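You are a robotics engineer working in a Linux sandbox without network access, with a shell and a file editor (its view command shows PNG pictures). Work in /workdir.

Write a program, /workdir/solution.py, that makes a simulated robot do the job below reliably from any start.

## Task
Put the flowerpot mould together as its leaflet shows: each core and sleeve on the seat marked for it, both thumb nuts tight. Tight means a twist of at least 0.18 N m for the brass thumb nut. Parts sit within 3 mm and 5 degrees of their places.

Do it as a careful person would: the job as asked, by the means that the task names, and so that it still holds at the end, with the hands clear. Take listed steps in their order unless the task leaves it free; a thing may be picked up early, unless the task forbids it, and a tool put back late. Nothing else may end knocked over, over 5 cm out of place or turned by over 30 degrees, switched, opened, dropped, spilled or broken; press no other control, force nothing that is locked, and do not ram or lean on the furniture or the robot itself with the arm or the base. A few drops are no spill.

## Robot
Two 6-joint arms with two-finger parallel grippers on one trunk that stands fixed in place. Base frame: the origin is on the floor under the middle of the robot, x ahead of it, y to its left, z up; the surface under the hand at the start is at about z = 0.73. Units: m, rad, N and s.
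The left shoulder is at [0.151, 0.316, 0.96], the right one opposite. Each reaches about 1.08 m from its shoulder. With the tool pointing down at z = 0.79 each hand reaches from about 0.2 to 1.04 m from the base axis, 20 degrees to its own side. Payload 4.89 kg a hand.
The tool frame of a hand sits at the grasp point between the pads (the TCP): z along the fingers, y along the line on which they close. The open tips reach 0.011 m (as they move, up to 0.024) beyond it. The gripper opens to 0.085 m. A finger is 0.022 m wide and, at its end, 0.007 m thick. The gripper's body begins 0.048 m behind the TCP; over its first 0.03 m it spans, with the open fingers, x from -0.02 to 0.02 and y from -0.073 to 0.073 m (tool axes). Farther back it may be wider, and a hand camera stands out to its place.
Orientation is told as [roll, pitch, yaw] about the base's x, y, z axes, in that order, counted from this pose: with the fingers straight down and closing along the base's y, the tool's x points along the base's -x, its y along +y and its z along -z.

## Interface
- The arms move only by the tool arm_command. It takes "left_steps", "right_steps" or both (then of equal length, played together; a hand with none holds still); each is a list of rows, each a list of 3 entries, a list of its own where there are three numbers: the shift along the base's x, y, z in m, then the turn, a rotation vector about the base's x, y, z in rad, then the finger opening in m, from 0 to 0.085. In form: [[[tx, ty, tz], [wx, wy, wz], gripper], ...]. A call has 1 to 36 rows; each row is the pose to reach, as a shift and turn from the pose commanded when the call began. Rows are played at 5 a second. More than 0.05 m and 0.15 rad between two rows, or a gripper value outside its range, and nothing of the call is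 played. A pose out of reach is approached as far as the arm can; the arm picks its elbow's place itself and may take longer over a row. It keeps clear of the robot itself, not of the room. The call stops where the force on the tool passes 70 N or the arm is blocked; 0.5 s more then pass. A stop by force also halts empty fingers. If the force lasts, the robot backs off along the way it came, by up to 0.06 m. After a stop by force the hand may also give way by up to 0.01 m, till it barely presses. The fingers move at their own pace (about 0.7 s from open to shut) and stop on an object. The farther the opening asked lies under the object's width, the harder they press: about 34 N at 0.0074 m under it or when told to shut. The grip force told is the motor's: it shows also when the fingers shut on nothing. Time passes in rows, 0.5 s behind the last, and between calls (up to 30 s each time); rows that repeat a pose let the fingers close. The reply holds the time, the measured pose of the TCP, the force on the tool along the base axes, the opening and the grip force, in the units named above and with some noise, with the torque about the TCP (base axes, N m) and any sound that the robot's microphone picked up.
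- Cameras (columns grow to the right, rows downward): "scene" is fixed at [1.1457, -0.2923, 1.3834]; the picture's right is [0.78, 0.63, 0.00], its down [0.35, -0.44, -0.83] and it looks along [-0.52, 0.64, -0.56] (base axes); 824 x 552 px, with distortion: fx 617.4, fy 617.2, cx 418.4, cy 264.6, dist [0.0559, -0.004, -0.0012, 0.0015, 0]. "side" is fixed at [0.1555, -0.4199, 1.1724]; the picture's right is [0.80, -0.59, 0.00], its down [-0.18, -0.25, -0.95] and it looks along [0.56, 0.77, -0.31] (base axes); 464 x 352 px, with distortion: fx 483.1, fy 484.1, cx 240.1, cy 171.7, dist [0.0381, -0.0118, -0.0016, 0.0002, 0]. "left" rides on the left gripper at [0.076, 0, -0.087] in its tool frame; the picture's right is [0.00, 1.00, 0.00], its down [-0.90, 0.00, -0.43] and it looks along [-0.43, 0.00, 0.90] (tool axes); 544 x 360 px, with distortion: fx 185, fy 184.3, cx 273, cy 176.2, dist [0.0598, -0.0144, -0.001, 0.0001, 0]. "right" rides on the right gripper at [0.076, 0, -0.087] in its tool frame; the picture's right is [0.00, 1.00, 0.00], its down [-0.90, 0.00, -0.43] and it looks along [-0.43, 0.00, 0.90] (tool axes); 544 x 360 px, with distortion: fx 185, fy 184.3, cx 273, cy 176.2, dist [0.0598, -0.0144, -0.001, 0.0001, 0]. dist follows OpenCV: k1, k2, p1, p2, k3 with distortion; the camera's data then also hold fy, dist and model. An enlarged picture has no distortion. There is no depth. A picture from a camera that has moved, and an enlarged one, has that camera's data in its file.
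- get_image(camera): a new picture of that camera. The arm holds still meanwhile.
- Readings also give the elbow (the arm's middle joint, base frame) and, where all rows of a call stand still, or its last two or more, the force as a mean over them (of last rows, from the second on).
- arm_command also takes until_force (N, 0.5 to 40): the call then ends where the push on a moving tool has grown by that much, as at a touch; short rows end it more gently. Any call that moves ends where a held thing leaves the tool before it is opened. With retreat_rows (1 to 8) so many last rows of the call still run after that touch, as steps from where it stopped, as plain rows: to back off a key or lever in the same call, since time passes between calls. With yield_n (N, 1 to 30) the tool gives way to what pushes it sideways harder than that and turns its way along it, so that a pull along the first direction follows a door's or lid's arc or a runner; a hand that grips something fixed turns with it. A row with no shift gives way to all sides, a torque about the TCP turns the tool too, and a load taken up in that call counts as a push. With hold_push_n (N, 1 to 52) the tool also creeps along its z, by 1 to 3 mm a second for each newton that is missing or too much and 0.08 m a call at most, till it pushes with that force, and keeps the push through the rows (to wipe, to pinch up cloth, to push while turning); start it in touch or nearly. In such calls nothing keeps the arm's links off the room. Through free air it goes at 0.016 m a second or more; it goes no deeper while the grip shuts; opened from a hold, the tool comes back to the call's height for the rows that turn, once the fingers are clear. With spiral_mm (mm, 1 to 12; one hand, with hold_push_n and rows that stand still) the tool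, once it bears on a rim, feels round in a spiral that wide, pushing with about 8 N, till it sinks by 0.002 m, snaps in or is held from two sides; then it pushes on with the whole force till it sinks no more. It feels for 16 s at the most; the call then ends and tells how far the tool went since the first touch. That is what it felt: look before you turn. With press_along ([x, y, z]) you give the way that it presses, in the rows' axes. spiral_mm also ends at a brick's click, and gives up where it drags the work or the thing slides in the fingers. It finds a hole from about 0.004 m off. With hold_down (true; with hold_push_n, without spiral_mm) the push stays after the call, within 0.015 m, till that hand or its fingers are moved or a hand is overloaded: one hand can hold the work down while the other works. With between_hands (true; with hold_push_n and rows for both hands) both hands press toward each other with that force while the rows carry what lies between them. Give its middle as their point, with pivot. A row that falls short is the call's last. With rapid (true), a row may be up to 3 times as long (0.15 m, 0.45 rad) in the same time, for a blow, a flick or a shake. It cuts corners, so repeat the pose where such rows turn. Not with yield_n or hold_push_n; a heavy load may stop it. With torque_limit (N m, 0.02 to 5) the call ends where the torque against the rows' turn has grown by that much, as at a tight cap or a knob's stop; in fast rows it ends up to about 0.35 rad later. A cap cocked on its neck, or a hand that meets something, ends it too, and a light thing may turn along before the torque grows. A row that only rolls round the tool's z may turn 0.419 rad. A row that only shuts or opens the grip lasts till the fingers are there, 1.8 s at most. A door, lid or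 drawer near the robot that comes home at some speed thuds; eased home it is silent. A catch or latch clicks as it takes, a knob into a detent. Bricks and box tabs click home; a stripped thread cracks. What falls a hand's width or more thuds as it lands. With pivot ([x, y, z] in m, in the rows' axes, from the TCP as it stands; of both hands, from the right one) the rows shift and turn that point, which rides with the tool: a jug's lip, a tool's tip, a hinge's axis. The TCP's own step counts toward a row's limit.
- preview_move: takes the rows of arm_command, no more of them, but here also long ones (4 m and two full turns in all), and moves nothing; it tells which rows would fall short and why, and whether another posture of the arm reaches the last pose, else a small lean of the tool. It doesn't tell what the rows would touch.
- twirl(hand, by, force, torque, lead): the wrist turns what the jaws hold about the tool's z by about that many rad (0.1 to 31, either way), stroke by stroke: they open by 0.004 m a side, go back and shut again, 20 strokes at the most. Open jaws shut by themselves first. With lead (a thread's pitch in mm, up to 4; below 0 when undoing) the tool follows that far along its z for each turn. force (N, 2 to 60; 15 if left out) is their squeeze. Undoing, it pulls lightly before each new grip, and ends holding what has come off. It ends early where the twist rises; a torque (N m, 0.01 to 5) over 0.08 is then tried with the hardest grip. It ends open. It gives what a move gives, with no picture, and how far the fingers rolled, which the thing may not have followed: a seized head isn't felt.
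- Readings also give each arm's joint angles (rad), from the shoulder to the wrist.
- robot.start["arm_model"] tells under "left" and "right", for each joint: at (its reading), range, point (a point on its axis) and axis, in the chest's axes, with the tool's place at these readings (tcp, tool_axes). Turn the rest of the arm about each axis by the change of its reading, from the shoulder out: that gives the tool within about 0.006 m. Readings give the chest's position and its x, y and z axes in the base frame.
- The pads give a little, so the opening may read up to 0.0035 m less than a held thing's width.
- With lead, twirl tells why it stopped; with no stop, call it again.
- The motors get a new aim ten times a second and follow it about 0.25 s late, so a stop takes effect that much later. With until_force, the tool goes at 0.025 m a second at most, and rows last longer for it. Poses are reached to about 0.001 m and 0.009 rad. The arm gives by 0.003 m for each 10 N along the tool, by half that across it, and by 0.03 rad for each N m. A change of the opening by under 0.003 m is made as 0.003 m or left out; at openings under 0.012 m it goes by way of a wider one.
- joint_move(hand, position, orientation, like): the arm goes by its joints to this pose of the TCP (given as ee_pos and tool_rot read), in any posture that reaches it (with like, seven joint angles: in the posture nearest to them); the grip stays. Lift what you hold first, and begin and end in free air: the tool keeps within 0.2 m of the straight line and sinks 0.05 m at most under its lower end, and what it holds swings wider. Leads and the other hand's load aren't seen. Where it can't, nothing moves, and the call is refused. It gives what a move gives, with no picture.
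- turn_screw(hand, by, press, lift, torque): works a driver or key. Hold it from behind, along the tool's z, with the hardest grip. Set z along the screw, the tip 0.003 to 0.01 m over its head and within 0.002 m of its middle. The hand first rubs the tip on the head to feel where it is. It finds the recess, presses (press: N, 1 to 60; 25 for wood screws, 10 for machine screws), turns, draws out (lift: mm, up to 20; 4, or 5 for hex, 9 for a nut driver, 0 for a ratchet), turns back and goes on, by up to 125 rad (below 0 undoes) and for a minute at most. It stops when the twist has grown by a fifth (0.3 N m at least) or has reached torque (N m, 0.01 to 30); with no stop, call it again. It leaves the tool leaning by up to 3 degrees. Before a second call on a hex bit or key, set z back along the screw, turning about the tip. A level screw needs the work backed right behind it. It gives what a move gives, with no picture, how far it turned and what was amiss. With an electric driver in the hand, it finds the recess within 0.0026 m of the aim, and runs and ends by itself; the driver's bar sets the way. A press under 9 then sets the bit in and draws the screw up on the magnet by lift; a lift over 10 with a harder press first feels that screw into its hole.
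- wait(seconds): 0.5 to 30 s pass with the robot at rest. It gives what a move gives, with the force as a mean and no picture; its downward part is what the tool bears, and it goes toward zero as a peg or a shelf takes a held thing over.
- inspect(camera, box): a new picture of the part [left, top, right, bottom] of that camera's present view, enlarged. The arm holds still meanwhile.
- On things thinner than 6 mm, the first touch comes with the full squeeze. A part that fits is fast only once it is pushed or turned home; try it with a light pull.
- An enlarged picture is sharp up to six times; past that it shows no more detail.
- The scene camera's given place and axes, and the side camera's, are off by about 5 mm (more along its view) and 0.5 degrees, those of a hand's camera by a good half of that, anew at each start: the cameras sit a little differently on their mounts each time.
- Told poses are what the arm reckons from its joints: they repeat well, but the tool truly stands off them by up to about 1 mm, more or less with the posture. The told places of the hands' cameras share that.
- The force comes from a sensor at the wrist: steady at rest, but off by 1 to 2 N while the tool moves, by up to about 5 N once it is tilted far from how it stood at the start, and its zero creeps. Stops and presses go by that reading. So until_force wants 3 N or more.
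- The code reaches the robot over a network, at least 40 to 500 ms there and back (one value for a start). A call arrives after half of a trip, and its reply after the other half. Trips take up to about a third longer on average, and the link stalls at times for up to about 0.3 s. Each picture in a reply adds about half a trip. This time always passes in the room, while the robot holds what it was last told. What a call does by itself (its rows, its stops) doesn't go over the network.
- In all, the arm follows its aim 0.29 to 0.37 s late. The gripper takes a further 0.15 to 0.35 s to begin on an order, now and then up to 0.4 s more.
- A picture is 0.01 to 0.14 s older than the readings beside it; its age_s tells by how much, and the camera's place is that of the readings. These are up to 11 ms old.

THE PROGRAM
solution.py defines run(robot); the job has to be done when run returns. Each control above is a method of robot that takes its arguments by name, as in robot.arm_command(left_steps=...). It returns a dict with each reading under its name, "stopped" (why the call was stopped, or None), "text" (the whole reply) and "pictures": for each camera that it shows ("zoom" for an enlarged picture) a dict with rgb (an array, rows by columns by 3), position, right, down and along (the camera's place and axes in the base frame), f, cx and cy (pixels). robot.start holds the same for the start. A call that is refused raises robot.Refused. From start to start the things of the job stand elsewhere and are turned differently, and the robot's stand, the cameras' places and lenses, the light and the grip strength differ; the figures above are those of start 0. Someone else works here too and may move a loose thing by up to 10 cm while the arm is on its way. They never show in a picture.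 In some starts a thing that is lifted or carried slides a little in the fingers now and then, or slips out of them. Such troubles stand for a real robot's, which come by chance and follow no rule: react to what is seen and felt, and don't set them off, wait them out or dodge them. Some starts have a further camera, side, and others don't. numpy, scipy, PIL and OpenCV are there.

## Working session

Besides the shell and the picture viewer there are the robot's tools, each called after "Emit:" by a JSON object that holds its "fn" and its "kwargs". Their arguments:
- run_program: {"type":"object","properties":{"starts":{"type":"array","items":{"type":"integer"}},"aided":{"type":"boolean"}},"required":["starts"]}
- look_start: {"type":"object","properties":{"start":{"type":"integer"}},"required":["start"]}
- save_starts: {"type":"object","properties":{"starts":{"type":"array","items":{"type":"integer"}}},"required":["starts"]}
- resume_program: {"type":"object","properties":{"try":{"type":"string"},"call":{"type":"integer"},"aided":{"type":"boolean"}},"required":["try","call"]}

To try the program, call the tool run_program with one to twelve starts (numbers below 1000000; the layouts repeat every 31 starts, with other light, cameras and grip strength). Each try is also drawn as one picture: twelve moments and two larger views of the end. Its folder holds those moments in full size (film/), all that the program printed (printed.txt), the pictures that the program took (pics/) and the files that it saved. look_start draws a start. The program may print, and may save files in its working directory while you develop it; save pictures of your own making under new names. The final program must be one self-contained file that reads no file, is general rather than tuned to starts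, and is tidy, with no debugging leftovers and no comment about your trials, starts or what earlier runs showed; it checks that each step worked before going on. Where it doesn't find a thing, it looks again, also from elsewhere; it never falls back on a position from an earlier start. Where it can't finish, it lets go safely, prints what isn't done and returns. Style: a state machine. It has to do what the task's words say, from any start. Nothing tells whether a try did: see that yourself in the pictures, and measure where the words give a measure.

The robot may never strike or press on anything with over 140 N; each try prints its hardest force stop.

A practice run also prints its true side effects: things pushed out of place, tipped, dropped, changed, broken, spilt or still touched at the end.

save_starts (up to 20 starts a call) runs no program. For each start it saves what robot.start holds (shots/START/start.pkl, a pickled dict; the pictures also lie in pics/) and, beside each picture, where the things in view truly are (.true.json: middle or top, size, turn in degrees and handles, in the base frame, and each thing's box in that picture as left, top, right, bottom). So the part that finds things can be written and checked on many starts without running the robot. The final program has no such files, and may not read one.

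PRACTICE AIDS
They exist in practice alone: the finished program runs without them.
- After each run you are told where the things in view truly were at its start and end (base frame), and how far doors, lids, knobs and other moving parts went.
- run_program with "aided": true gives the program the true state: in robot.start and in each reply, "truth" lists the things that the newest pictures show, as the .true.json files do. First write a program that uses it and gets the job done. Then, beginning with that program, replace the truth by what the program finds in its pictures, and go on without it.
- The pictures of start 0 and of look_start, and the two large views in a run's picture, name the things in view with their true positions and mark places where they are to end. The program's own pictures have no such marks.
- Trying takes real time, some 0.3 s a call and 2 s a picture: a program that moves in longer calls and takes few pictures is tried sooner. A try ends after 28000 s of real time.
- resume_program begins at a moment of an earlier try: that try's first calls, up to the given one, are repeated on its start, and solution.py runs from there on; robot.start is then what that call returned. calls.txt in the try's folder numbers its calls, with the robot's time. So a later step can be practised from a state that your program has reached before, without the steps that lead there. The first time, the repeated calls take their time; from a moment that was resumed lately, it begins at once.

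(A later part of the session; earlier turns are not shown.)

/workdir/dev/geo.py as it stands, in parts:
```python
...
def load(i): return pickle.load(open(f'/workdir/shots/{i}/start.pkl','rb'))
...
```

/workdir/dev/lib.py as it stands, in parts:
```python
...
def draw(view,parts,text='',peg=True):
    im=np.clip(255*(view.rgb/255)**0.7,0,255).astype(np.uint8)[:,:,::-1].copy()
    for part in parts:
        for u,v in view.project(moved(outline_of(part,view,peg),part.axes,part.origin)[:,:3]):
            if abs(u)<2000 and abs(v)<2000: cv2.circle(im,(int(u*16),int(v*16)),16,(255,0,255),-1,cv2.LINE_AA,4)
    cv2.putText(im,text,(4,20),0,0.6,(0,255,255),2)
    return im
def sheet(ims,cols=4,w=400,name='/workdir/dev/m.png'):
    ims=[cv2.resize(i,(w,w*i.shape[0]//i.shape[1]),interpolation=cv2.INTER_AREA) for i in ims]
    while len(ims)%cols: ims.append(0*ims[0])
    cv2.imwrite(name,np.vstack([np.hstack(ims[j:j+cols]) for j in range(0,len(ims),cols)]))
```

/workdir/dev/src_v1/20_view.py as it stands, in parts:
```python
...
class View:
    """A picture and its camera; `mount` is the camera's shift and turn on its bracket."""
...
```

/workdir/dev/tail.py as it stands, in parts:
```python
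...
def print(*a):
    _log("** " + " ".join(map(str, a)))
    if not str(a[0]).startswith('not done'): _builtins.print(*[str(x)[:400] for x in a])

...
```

```bash
cd /workdir && for s in 2 4 7 11 13 17 20 27; do echo "== $s"; grep -E "DROP|not seen|Error|Trouble" runs/012_start$s/log.txt | sed -e 's/np.float64//g' | python3 -c "
import sys,re
for l in sys.stdin:
    l=re.sub(r'(\d\.\d{3})\d+',r'\1',l); l=re.sub(r'[\(\)\{\}\x27:]','',l); l=re.sub(r' +',' ',l); print(l.split(' ',2)[2].rstrip().replace('DROP ','')[:130])"; done
```

```text
== 2
large core h 0.142, lean 0.818, tilt 0.816 at [-12.5 -48.6] -> [-20. -33.8 12.3] tilt 106 yaw -133.0
medium core h 0.065, lean 0.100, tilt 0.002 at [29.3 91.5] -> [75. -6.9 -3.7] tilt 106 yaw 116.0
small core h 0.078, lean 0.0, tilt 0.002 at [-3.6 24.6] -> [-54. 23.2 -4.7] tilt 107 yaw -52.0
pouring cup h 0.087, lean 0.532, tilt 0.529 at [ 47.9 -68. ] -> [ 65. -120.9 -2.7] tilt 0 yaw -89.0
pouring cup h 0.052, lean 0.0, tilt 0.003 at [ -20.3 -149.7] -> [ -0. -212.8 -4.7] tilt 64 yaw -59.0
spacer h 0.057, lean 0.551, tilt 0.452 at [47.9 83.5] -> [78. 77.1 -6.7] tilt 90 yaw -180.0
spacer h 0.095, lean 0.710, tilt 0.710 at [ 96.4 -145. ] -> [ 69. -109.9 -6.7] tilt 90 yaw -152.0
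thumb nut h 0.069, lean 0.0, tilt 0.005 at [-48.5 38.2] -> [-80. 12.2 -6.7] tilt 0 yaw -19.0
thumb nut h 0.031, lean 0.26, tilt 0.0 at [70.1 48.7] -> [93.1 90.1 -4.7] tilt 25 yaw -23.0
yellow sleeve h 0.032, lean 0.0, tilt 0.002 at [51.1 45.5] -> [83. 44.1 3.3] tilt 0 yaw 154.0
red sleeve h 0.041, lean 0.0, tilt 0.003 at [23.9 -9.9] -> [ 91. -52.9 2.3] tilt 90 yaw 67.0
blue sleeve h 0.076, lean -0.099, tilt 0.003 at [ 8. -57.9] -> [134. -83.9 4.3] tilt 90 yaw 138.0
== 4
large core h 0.053, lean 0.340, tilt 0.004 at [-21.6 143.1] -> [-21.2 144.6 7.1] tilt 0 yaw -78.0
medium core h 0.060, lean 0.340, tilt 0.002 at [11.3 28.5] -> [84. 49.7 -3.9] tilt 106 yaw 133.0
small core h 0.052, lean -0.340, tilt 0.002 at [ 33.1 143.9] -> [ 33.8 144.7 4.1] tilt 0 yaw -88.0
pouring cup h 0.101, lean 0.800, tilt 0.800 at [ 53.2 -76.2] -> [ 92.2 -96.3 -5.9] tilt 90 yaw -97.0
pouring cup h 0.052, lean 0.0, tilt 0.002 at [ -19.9 -150.4] -> [ -34.7 -158.4 7.1] tilt 90 yaw -68.0
spacer h 0.039, lean 0.0, tilt 0.002 at [94.4 51.2] -> [112. 54.8 -6.9] tilt 90 yaw 0.0
spacer h 0.126, lean 0.100, tilt 0.002 at [ 10.3 -97.6] -> [-29.9 -31.4 7.1] tilt 90 yaw -155.0
thumb nut h 0.053, lean 0.977, tilt 0.972 at [ 28.2 -40.6] -> [61. 19.7 -6.9] tilt 0 yaw -43.0
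yellow sleeve h 0.125, lean 0.0, tilt 0.002 at [26.9 23.5] -> [117.1 -35.2 0.1] tilt 90 yaw 5.0
red sleeve h 0.039, lean 0.180, tilt 0.003 at [ 111. -217.1] -> [ 123.4 -215.2 3.1] tilt 0 yaw -80.0
blue sleeve trouble the blue sleeve is not where it was at [-127.3 6.6] -> [-156.9 -46.6 3.1] tilt 0 yaw -10.0
clamp bar h 0.047, lean -0.099, tilt 0.003 at [34. -4.4] -> [ 65.1 -36.3 0.1] tilt 6 yaw -81.0
== 7
large core h 0.027, lean 0.340, tilt 0.003 at [ -0.6 -20.1] -> [-2. 18.5 17.3] tilt 0 yaw -87.0
medium core not seen trouble no room to take the medium core
small core h 0.052, lean -0.259, tilt 0.002 at [ 34.5 144.4] -> [ 66.9 147.5 8.3] tilt 99 yaw -90.0
pouring cup h 0.052, lean 0.0, tilt 0.002 at [ 90.5 -149.3] -> [ 92. -136.5 7.3] tilt 90 yaw 161.0
pouring cup h 0.052, lean 0.544, tilt 0.543 at [-23.4 -10.9] -> [-101. -19.6 -5.7] tilt 90 yaw 31.0
spacer h 0.030, lean -0.099, tilt 0.002 at [59.2 30.4] -> [95. -2.5 3.3] tilt 0 yaw -23.0
spacer h 0.040, lean 0.0, tilt 0.0 at [209. -40.6] -> [210. -40.5 3.3] tilt 0 yaw -137.0
thumb nut not seen h 0.039, lean 0.0, tilt 0.002
thumb nut not seen h 0.040, lean 0.449, tilt 0.002
yellow sleeve not seen h 0.078, lean -0.6, tilt 0.004
red sleeve not seen h 0.039, lean 0.0, tilt 0.004
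blue sleeve h 0.051, lean 0.0, tilt 0.004 at [-117.8 6. ] -> [-102. 80.4 5.3] tilt 90 yaw 53.0
clamp bar h 0.071, lean 0.100, tilt 0.004 at [78. 3.2] -> [117. -24.5 -8.7] tilt 0 yaw -91.0
== 11
large core h 0.078, lean 0.340, tilt 0.001 at [ 3.2 72.7] -> [-25.1 226.4 -1.9] tilt 106 yaw 112.0
medium core h 0.027, lean 0.992, tilt 0.654 at [58.6 82.4] -> [94.9 81.3 -2.9] tilt 107 yaw 108.0
small core h 0.096, lean -0.259, tilt 0.001 at [11.5 53.2] -> [0.9 1.3 8.1] tilt 101 yaw 144.0
pouring cup h 0.039, lean 0.0, tilt 0.004 at [ 50.3 -36.7] -> [ 63.9 -87.7 -5.9] tilt 90 yaw -57.0
pouring cup h 0.070, lean 0.0, tilt 0.003 at [9.4 1.3] -> [ 9.9 -57.7 8.1] tilt 90 yaw 171.0
spacer h 0.040, lean 0.0, tilt 0.004 at [ 85.9 -52.7] -> [ 86.9 -52.7 3.1] tilt 0 yaw -152.0
spacer h 0.078, lean 0.100, tilt 0.002 at [ -9. -87.5] -> [ 87.9 -82.7 -6.9] tilt 90 yaw 121.0
thumb nut h 0.040, lean 0.0, tilt 0.002 at [60.6 21.8] -> [60.9 22.3 -6.9] tilt 0 yaw 163.0
thumb nut h 0.077, lean 0.987, tilt 0.811 at [ -41.2 -103.8] -> [ 4.9 -13.7 14.1] tilt 118 yaw 80.0
yellow sleeve h 0.039, lean 0.0, tilt 0.003 at [-94.3 -94.2] -> [ -89.1 -100.6 3.1] tilt 0 yaw -14.0
red sleeve h 0.126, lean 0.0, tilt 0.002 at [ -8.9 -39.9] -> [-27.1 -24.6 16.1] tilt 90 yaw -167.0
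blue sleeve h 0.066, lean 0.0, tilt 0.001 at [ -8.3 -35.6] -> [115.9 -10.7 4.1] tilt 90 yaw 106.0
clamp bar h 0.078, lean 0.100, tilt 0.001 at [ 1.9 32.6] -> [34.9 8.3 5.1] tilt 0 yaw -87.0
== 13
large core h 0.070, lean 0.340, tilt 0.001 at [-21.1 53.2] -> [-41.5 102.6 1.1] tilt 48 yaw -127.0
medium core h 0.051, lean 0.953, tilt 0.611 at [27.1 30.9] -> [177.6 58.8 -2.9] tilt 107 yaw -135.0
small core h 0.052, lean -0.259, tilt 0.002 at [ 34.5 145. ] -> [ 35.5 144.7 4.1] tilt 0 yaw -100.0
pouring cup h 0.064, lean 0.0, tilt 0.003 at [-26.2 63.1] -> [-4.4 19.7 11.1] tilt 0 yaw -90.0
pouring cup h 0.072, lean 0.688, tilt 0.690 at [ -3. -37.3] -> [217.6 -8.1 -5.9] tilt 90 yaw -102.0
spacer h 0.022, lean 0.0, tilt 0.004 at [52.7 23.2] -> [55.6 4.7 -6.9] tilt 90 yaw 30.0
spacer h 0.076, lean 0.0, tilt 0.002 at [ -8.7 -63. ] -> [114.7 -45.2 -6.9] tilt 90 yaw -58.0
thumb nut h 0.040, lean 0.0, tilt 0.002 at [ -99.4 -111.9] -> [-100.3 -111.4 -6.9] tilt 0 yaw 124.0
thumb nut h 0.042, lean 0.100, tilt 0.000 at [-66.4 2.4] -> [-102.4 8.6 0.1] tilt 119 yaw -96.0
yellow sleeve h 0.126, lean -0.6, tilt 0.003 at [ 5.1 37.7] -> [-130.5 148.5 0.1] tilt 90 yaw -37.0
red sleeve h 0.040, lean -0.449, tilt 0.001 at [177.8 182.8] -> [179.4 187.8 3.1] tilt 0 yaw 144.0
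blue sleeve h 0.062, lean 0.0, tilt 0.002 at [-10.6 -40.2] -> [-121.3 -85.5 4.1] tilt 90 yaw -54.0
clamp bar h 0.040, lean 0.0, tilt 0.001 at [88.3 0.2] -> [128.6 -7.2 -8.9] tilt 0 yaw -151.0
== 17
large core h 0.126, lean 0.692, tilt 0.512 at [-8.4 80.4] -> [-21. 105.4 3.2] tilt 180 yaw 80.0
medium core h 0.053, lean 0.26, tilt 0.004 at [ 89.5 144.6] -> [ 90. 145.6 5.2] tilt 0 yaw -88.0
small core h 0.078, lean 0.26, tilt 0.0 at [-0.1 35.1] -> [-5. 63.5 9.2] tilt 107 yaw 144.0
pouring cup h 0.055, lean 0.526, tilt 0.526 at [ 28.5 -21.3] -> [ 86.1 -29.4 -5.8] tilt 90 yaw 120.0
pouring cup h 0.127, lean 0.0, tilt 0.0 at [-9.3 -9.3] -> [-15.8 -65.5 11.2] tilt 0 yaw -90.0
spacer h 0.039, lean -0.6, tilt 0.001 at [119.7 38. ] -> [128.1 38.6 3.2] tilt 0 yaw -68.0
spacer h 0.077, lean -0.179, tilt 0.001 at [ 0.4 -92.4] -> [ 65.2 -97.5 -6.8] tilt 90 yaw 61.0
thumb nut h 0.025, lean 0.600, tilt 0.000 at [ 17. 149.8] -> [ 30.9 207.5 -6.8] tilt 0 yaw 41.0
thumb nut not seen h 0.097, lean 0.449, tilt 0.003
yellow sleeve h 0.014, lean 0.0, tilt 0.002 at [-60.8 -6.3] -> [-78.9 -30.6 12.2] tilt 0 yaw -136.0
red sleeve h 0.059, lean 0.0, tilt 0.0 at [-8.9 13.2] -> [-110. 121.3 3.2] tilt 180 yaw 89.0
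blue sleeve h 0.058, lean -0.259, tilt 0.002 at [-41.9 82.9] -> [-76.9 13.4 4.2] tilt 90 yaw -24.0
clamp bar h 0.046, lean 0.0, tilt 0.002 at [ 95. -11.1] -> [147.1 26.6 -8.8] tilt 0 yaw 82.0
== 20
large core h 0.028, lean 0.340, tilt 0.002 at [ 0.3 -30.2] -> [ 68.2 -29.9 -1.6] tilt 106 yaw -90.0
medium core h 0.053, lean 0.340, tilt 0.003 at [ 90.9 143.4] -> [ 90.3 144.1 5.4] tilt 0 yaw -105.0
small core h 0.079, lean -0.340, tilt 0.000 at [-18.7 52.8] -> [-32.7 111.2 -4.6] tilt 107 yaw -153.0
pouring cup h 0.056, lean 0.912, tilt 0.912 at [ 42.9 -31.3] -> [ 47.2 -47.9 -5.6] tilt 90 yaw -91.0
pouring cup h 0.079, lean 0.561, tilt 0.561 at [ -9. -39.9] -> [ -50.8 -121.8 -5.6] tilt 90 yaw -172.0
spacer h 0.053, lean 0.0, tilt 0.0 at [103.1 -71.9] -> [ 121.2 -101.9 3.4] tilt 0 yaw 103.0
Trouble"no clear way"
clear way
spacer h 0.033, lean 0.180, tilt 0.002 at [ -32.2 -112.2] -> [ -60.9 -194.8 -6.6] tilt 90 yaw -118.0
thumb nut h 0.040, lean 0.0, tilt 0.004 at [-97.1 34.5] -> [-97.7 34.2 -6.6] tilt 0 yaw 167.0
thumb nut h 0.048, lean 0.100, tilt 0.004 at [ 44.3 -25.7] -> [76.2 17.1 -6.6] tilt 0 yaw -161.0
yellow sleeve h 0.124, lean -0.099, tilt 0.001 at [ 74.7 -98.2] -> [ 24.2 -139.8 13.4] tilt 90 yaw 63.0
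red sleeve not seen h 0.125, lean -0.099, tilt 0.003
blue sleeve not seen h 0.096, lean 0.600, tilt 0.004
clamp bar not seen h 0.097, lean 0.0, tilt 0.002
== 27
large core h 0.079, lean 0.626, tilt 0.177 at [ -0.2 -73.6] -> [104. -54.2 -0.8] tilt 106 yaw 141.0
medium core h 0.034, lean 0.537, tilt 0.199 at [10.5 1.7] -> [26.9 5.7 12.2] tilt 107 yaw 125.0
small core h 0.052, lean -0.340, tilt 0.005 at [ 34.2 143.6] -> [ 34.7 144.7 5.2] tilt 0 yaw -80.0
pouring cup h 0.054, lean 0.0, tilt 0.004 at [ 3.1 25. ] -> [ 26.9 -21.3 12.2] tilt 0 yaw -90.0
pouring cup h 0.068, lean 0.585, tilt 0.587 at [10.7 22.3] -> [-104. -73.5 -4.8] tilt 90 yaw -49.0
spacer h 0.078, lean -0.099, tilt 0.003 at [ 0.5 68.8] -> [ 68.7 102.8 -5.8] tilt 90 yaw 141.0
spacer h 0.072, lean 0.745, tilt 0.487 at [-19.3 28.9] -> [ 0.8 48.7 8.2] tilt 90 yaw 36.0
thumb nut h 0.055, lean 0.600, tilt 0.005 at [21.8 98.5] -> [ 51.7 115.7 1.2] tilt 137 yaw -81.0
thumb nut h 0.125, lean 0.100, tilt 0.002 at [ -4.1 -68.3] -> [ 75.9 -23.2 -5.8] tilt 180 yaw -11.0
yellow sleeve h 0.039, lean 0.0, tilt 0.001 at [-65.3 74.4] -> [-86.2 76.5 4.2] tilt 0 yaw -32.0
red sleeve not seen h 0.056, lean 0.0, tilt 0.004
blue sleeve h 0.033, lean 0.852, tilt 0.850 at [-74. -75.3] -> [-145. -88.5 5.2] tilt 90 yaw 166.0
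clamp bar not seen trouble the fingers met something
```

```bash
cd /workdir && tail -22 runs/012_start20/log.txt | cut -c1-200; echo; grep -n -B3 "not seen" runs/012_start7/log.txt | cut -c1-160 | tail -20; grep -h -i "sound\|heard" runs/012_start*/log.txt | cut -d' ' -f3- | sort | uniq -c | sort -rn | head
```

```text
611 #361 gripped 0.0288 [-0.4 -1.1  0.5]
618 #365 heard: thud
627 #371 DROP yellow sleeve {'h': np.float64(0.12483431029288994), 'lean': np.float64(-0.09999999999999987), 'tilt': 0.0010000000034338604} at [ 74.7 -98.2] -> [  24.2 -139.8   13.4] tilt 90 yaw 63.0
649 #383 located s0.84 [-1.  -0.2 -0. ]
649 #383 plan [ 0.325  0.334  0.766  0.    -0.1    2.095] 0.05
652 #385 close s1.00 [-0.4 -0.1 -0. ]
658 #388 close s0.96 [-0.2  0.4 -0. ]
667 #394 gripped 0.0333 [-0.4 -0.9 -0.3]
673 #397 heard: thud
682 #403 red sleeve not seen {'h': np.float64(0.12528885143209145), 'lean': np.float64(-0.09999999999999987), 'tilt': 0.0035998513022866335}
697 #409 located s0.94 [-0.4  0.1 -0. ]
697 #409 plan [ 0.455  0.525  0.767  0.     0.6   -1.57 ] 0.054
700 #411 close s0.94 [ 0.3 -0.  -0. ]
705 #414 close s0.85 [-0.1 -0.3 -0. ]
715 #420 gripped 0.0367 [-0.6 -0.6  2.1]
730 #429 blue sleeve not seen {'h': np.float64(0.0968738995694639), 'lean': np.float64(0.6000000000000001), 'tilt': 0.004126676704519639}
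734 #432 located s0.98 [-1.2  0.1 -0. ]
734 #432 plan [0.699 0.283 0.755 0.    0.    0.482] 0.052
740 #434 close s0.97 [ 0.2 -0.3 -0. ]
745 #437 close s0.95 [-0.3  0.  -0. ]
750 #439 gripped 0.036 [-0.6 -0.6  0.1]
766 #449 clamp bar not seen {'h': np.float64(0.09705489952578861), 'lean': np.float64(0.0), 'tilt': 0.0022360677018213337}

--
52-415 #251 close s0.99 [ 0.  -0.1  0. ]
53-420 #254 close s0.99 [0.6 0.2 0. ]
54-430 #260 gripped 0.0255 [ 0.3 -1.   0.2]
55:445 #269 thumb nut not seen {'h': np.float64(0.03998414269578432), 'lean': np.float64(0.0), 'tilt': 0.0028284261806571136}
--
58-453 #274 close s1.00 [ 0.1 -0.2 -0. ]
59-458 #277 close s0.99 [ 0.3 -0.   0. ]
60-468 #283 gripped 0.0252 [ 0.5 -0.8 -0.1]
61:483 #292 thumb nut not seen {'h': np.float64(0.040188530209289586), 'lean': np.float64(0.44999999999999973), 'tilt': 0.0020000000005171823}
--
64-502 #301 close s0.96 [-0.5  0.1 -0. ]
65-508 #304 close s1.00 [0.4 0.7 0. ]
66-517 #310 gripped 0.0292 [ 1.1 -0.1 -1. ]
67:537 #321 yellow sleeve not seen {'h': np.float64(0.07859463259114052), 'lean': np.float64(-0.6), 'tilt': 0.004247482249315252}
--
70-544 #326 close s0.99 [ 0.3  0.3 -0. ]
71-550 #329 close s1.00 [-0.2  0.  -0. ]
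72-558 #334 gripped 0.0333 [-0.4 -0.8 -0.8]
73:573 #343 red sleeve not seen {'h': np.float64(0.039935326058724296), 'lean': np.float64(0.0), 'tilt': 0.004000000002187503}
     10 heard: thud
      1 heard: thud, thud
```

View /workdir/runs/012_start20/film.png

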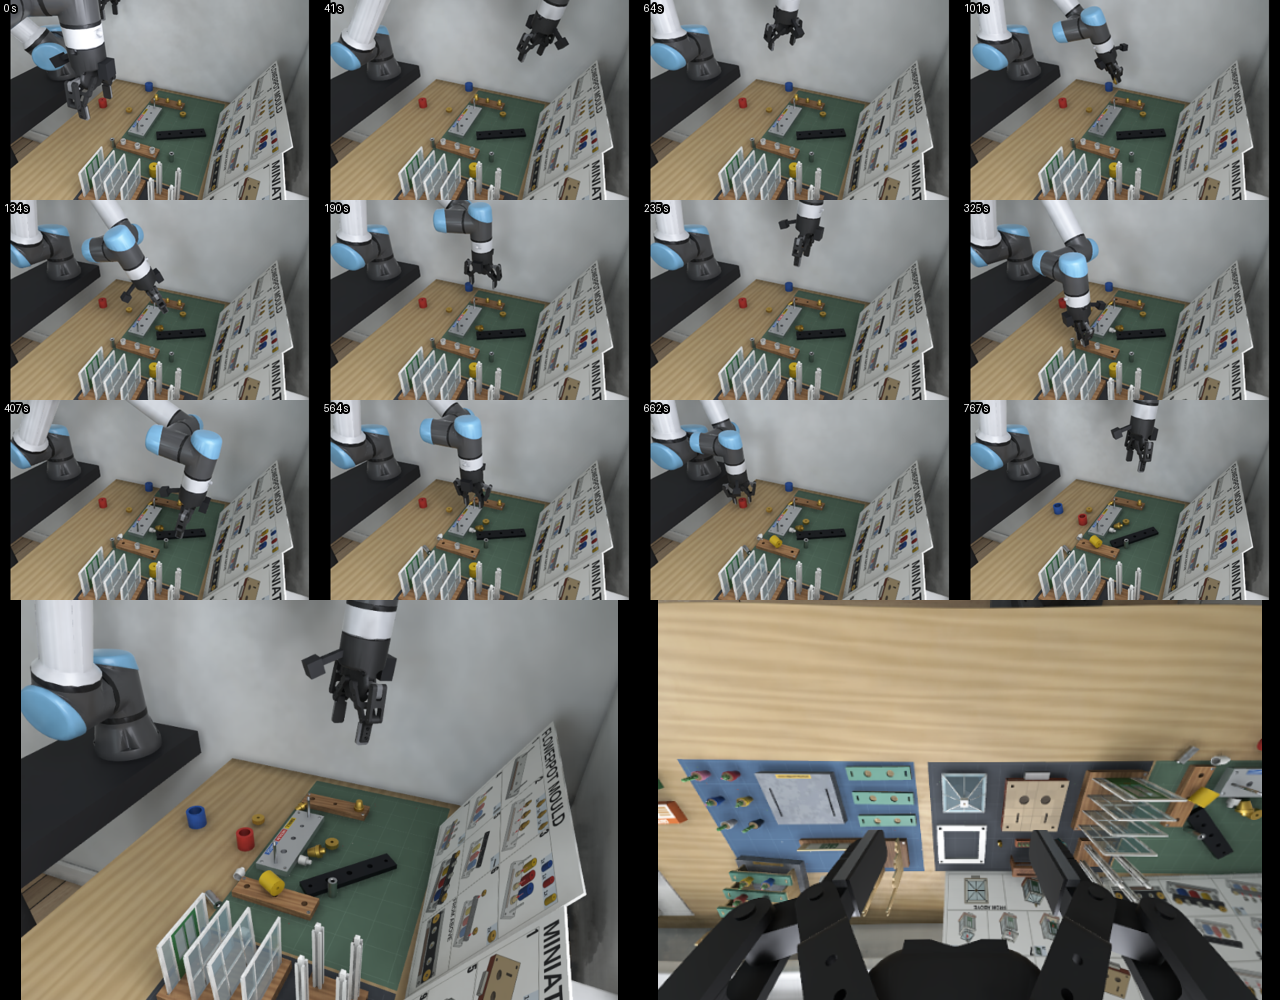

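```bash
cd /workdir && cat >> dev/lib.py <<'E'
def drops():
    out=[]
    for f in sorted(glob.glob('/workdir/runs/012_*/drops.pkl')):
        for it in pickle.load(open(f,'rb')):
            it['run']=f.split('/')[-2]
            t2=[t for t in it['things2'] if t['name']==it['truth']['name']]
            if t2: it['truth']=min(t2,key=lambda t:np.linalg.norm(np.array(t['centre'])-it['truth']['centre']))
            out.append(it)
    return out
E
cd dev && python3 - <<'E'
from lib import *
D=drops(); print(len(D))
sel=[]
for i,it in enumerate(D):
    t=it['truth']
    if t['tilt']>110 or 20<t['tilt']<80: sel.append(i)
sel+= [i for i,it in enumerate(D) if it['truth']['tilt']==90 and it['kind'] in('blue sleeve','yellow sleeve','pouring cup','spacer')][:0]
print([(i,D[i]['kind'],D[i]['truth']['tilt']) for i in sel])
ims=[]
for i in sel[:9]:
    for k in (2,3):
        v=View(D[i]['views'][k][0],D[i]['mount']); ims.append(draw(v,[],f"{i} {D[i]['truth']['tilt']}")[30:330,122:422])
for nm in ('blue sleeve','yellow sleeve','pouring cup'):
    i=[i for i,it in enumerate(D) if it['truth']['tilt']==90 and it['kind']==nm][0]
    for k in (2,3):
        v=View(D[i]['views'][k][0],D[i]['mount']); ims.append(draw(v,[])[30:330,122:422])
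sheet(ims,6,270)
E
```

```text
90
[(8, 'thumb nut', 118), (13, 'large core', 48), (21, 'thumb nut', 119), (26, 'large core', 180), (35, 'red sleeve', 180), (42, 'pouring cup', 64), (46, 'thumb nut', 25), (66, 'thumb nut', 137), (67, 'thumb nut', 180)]
```

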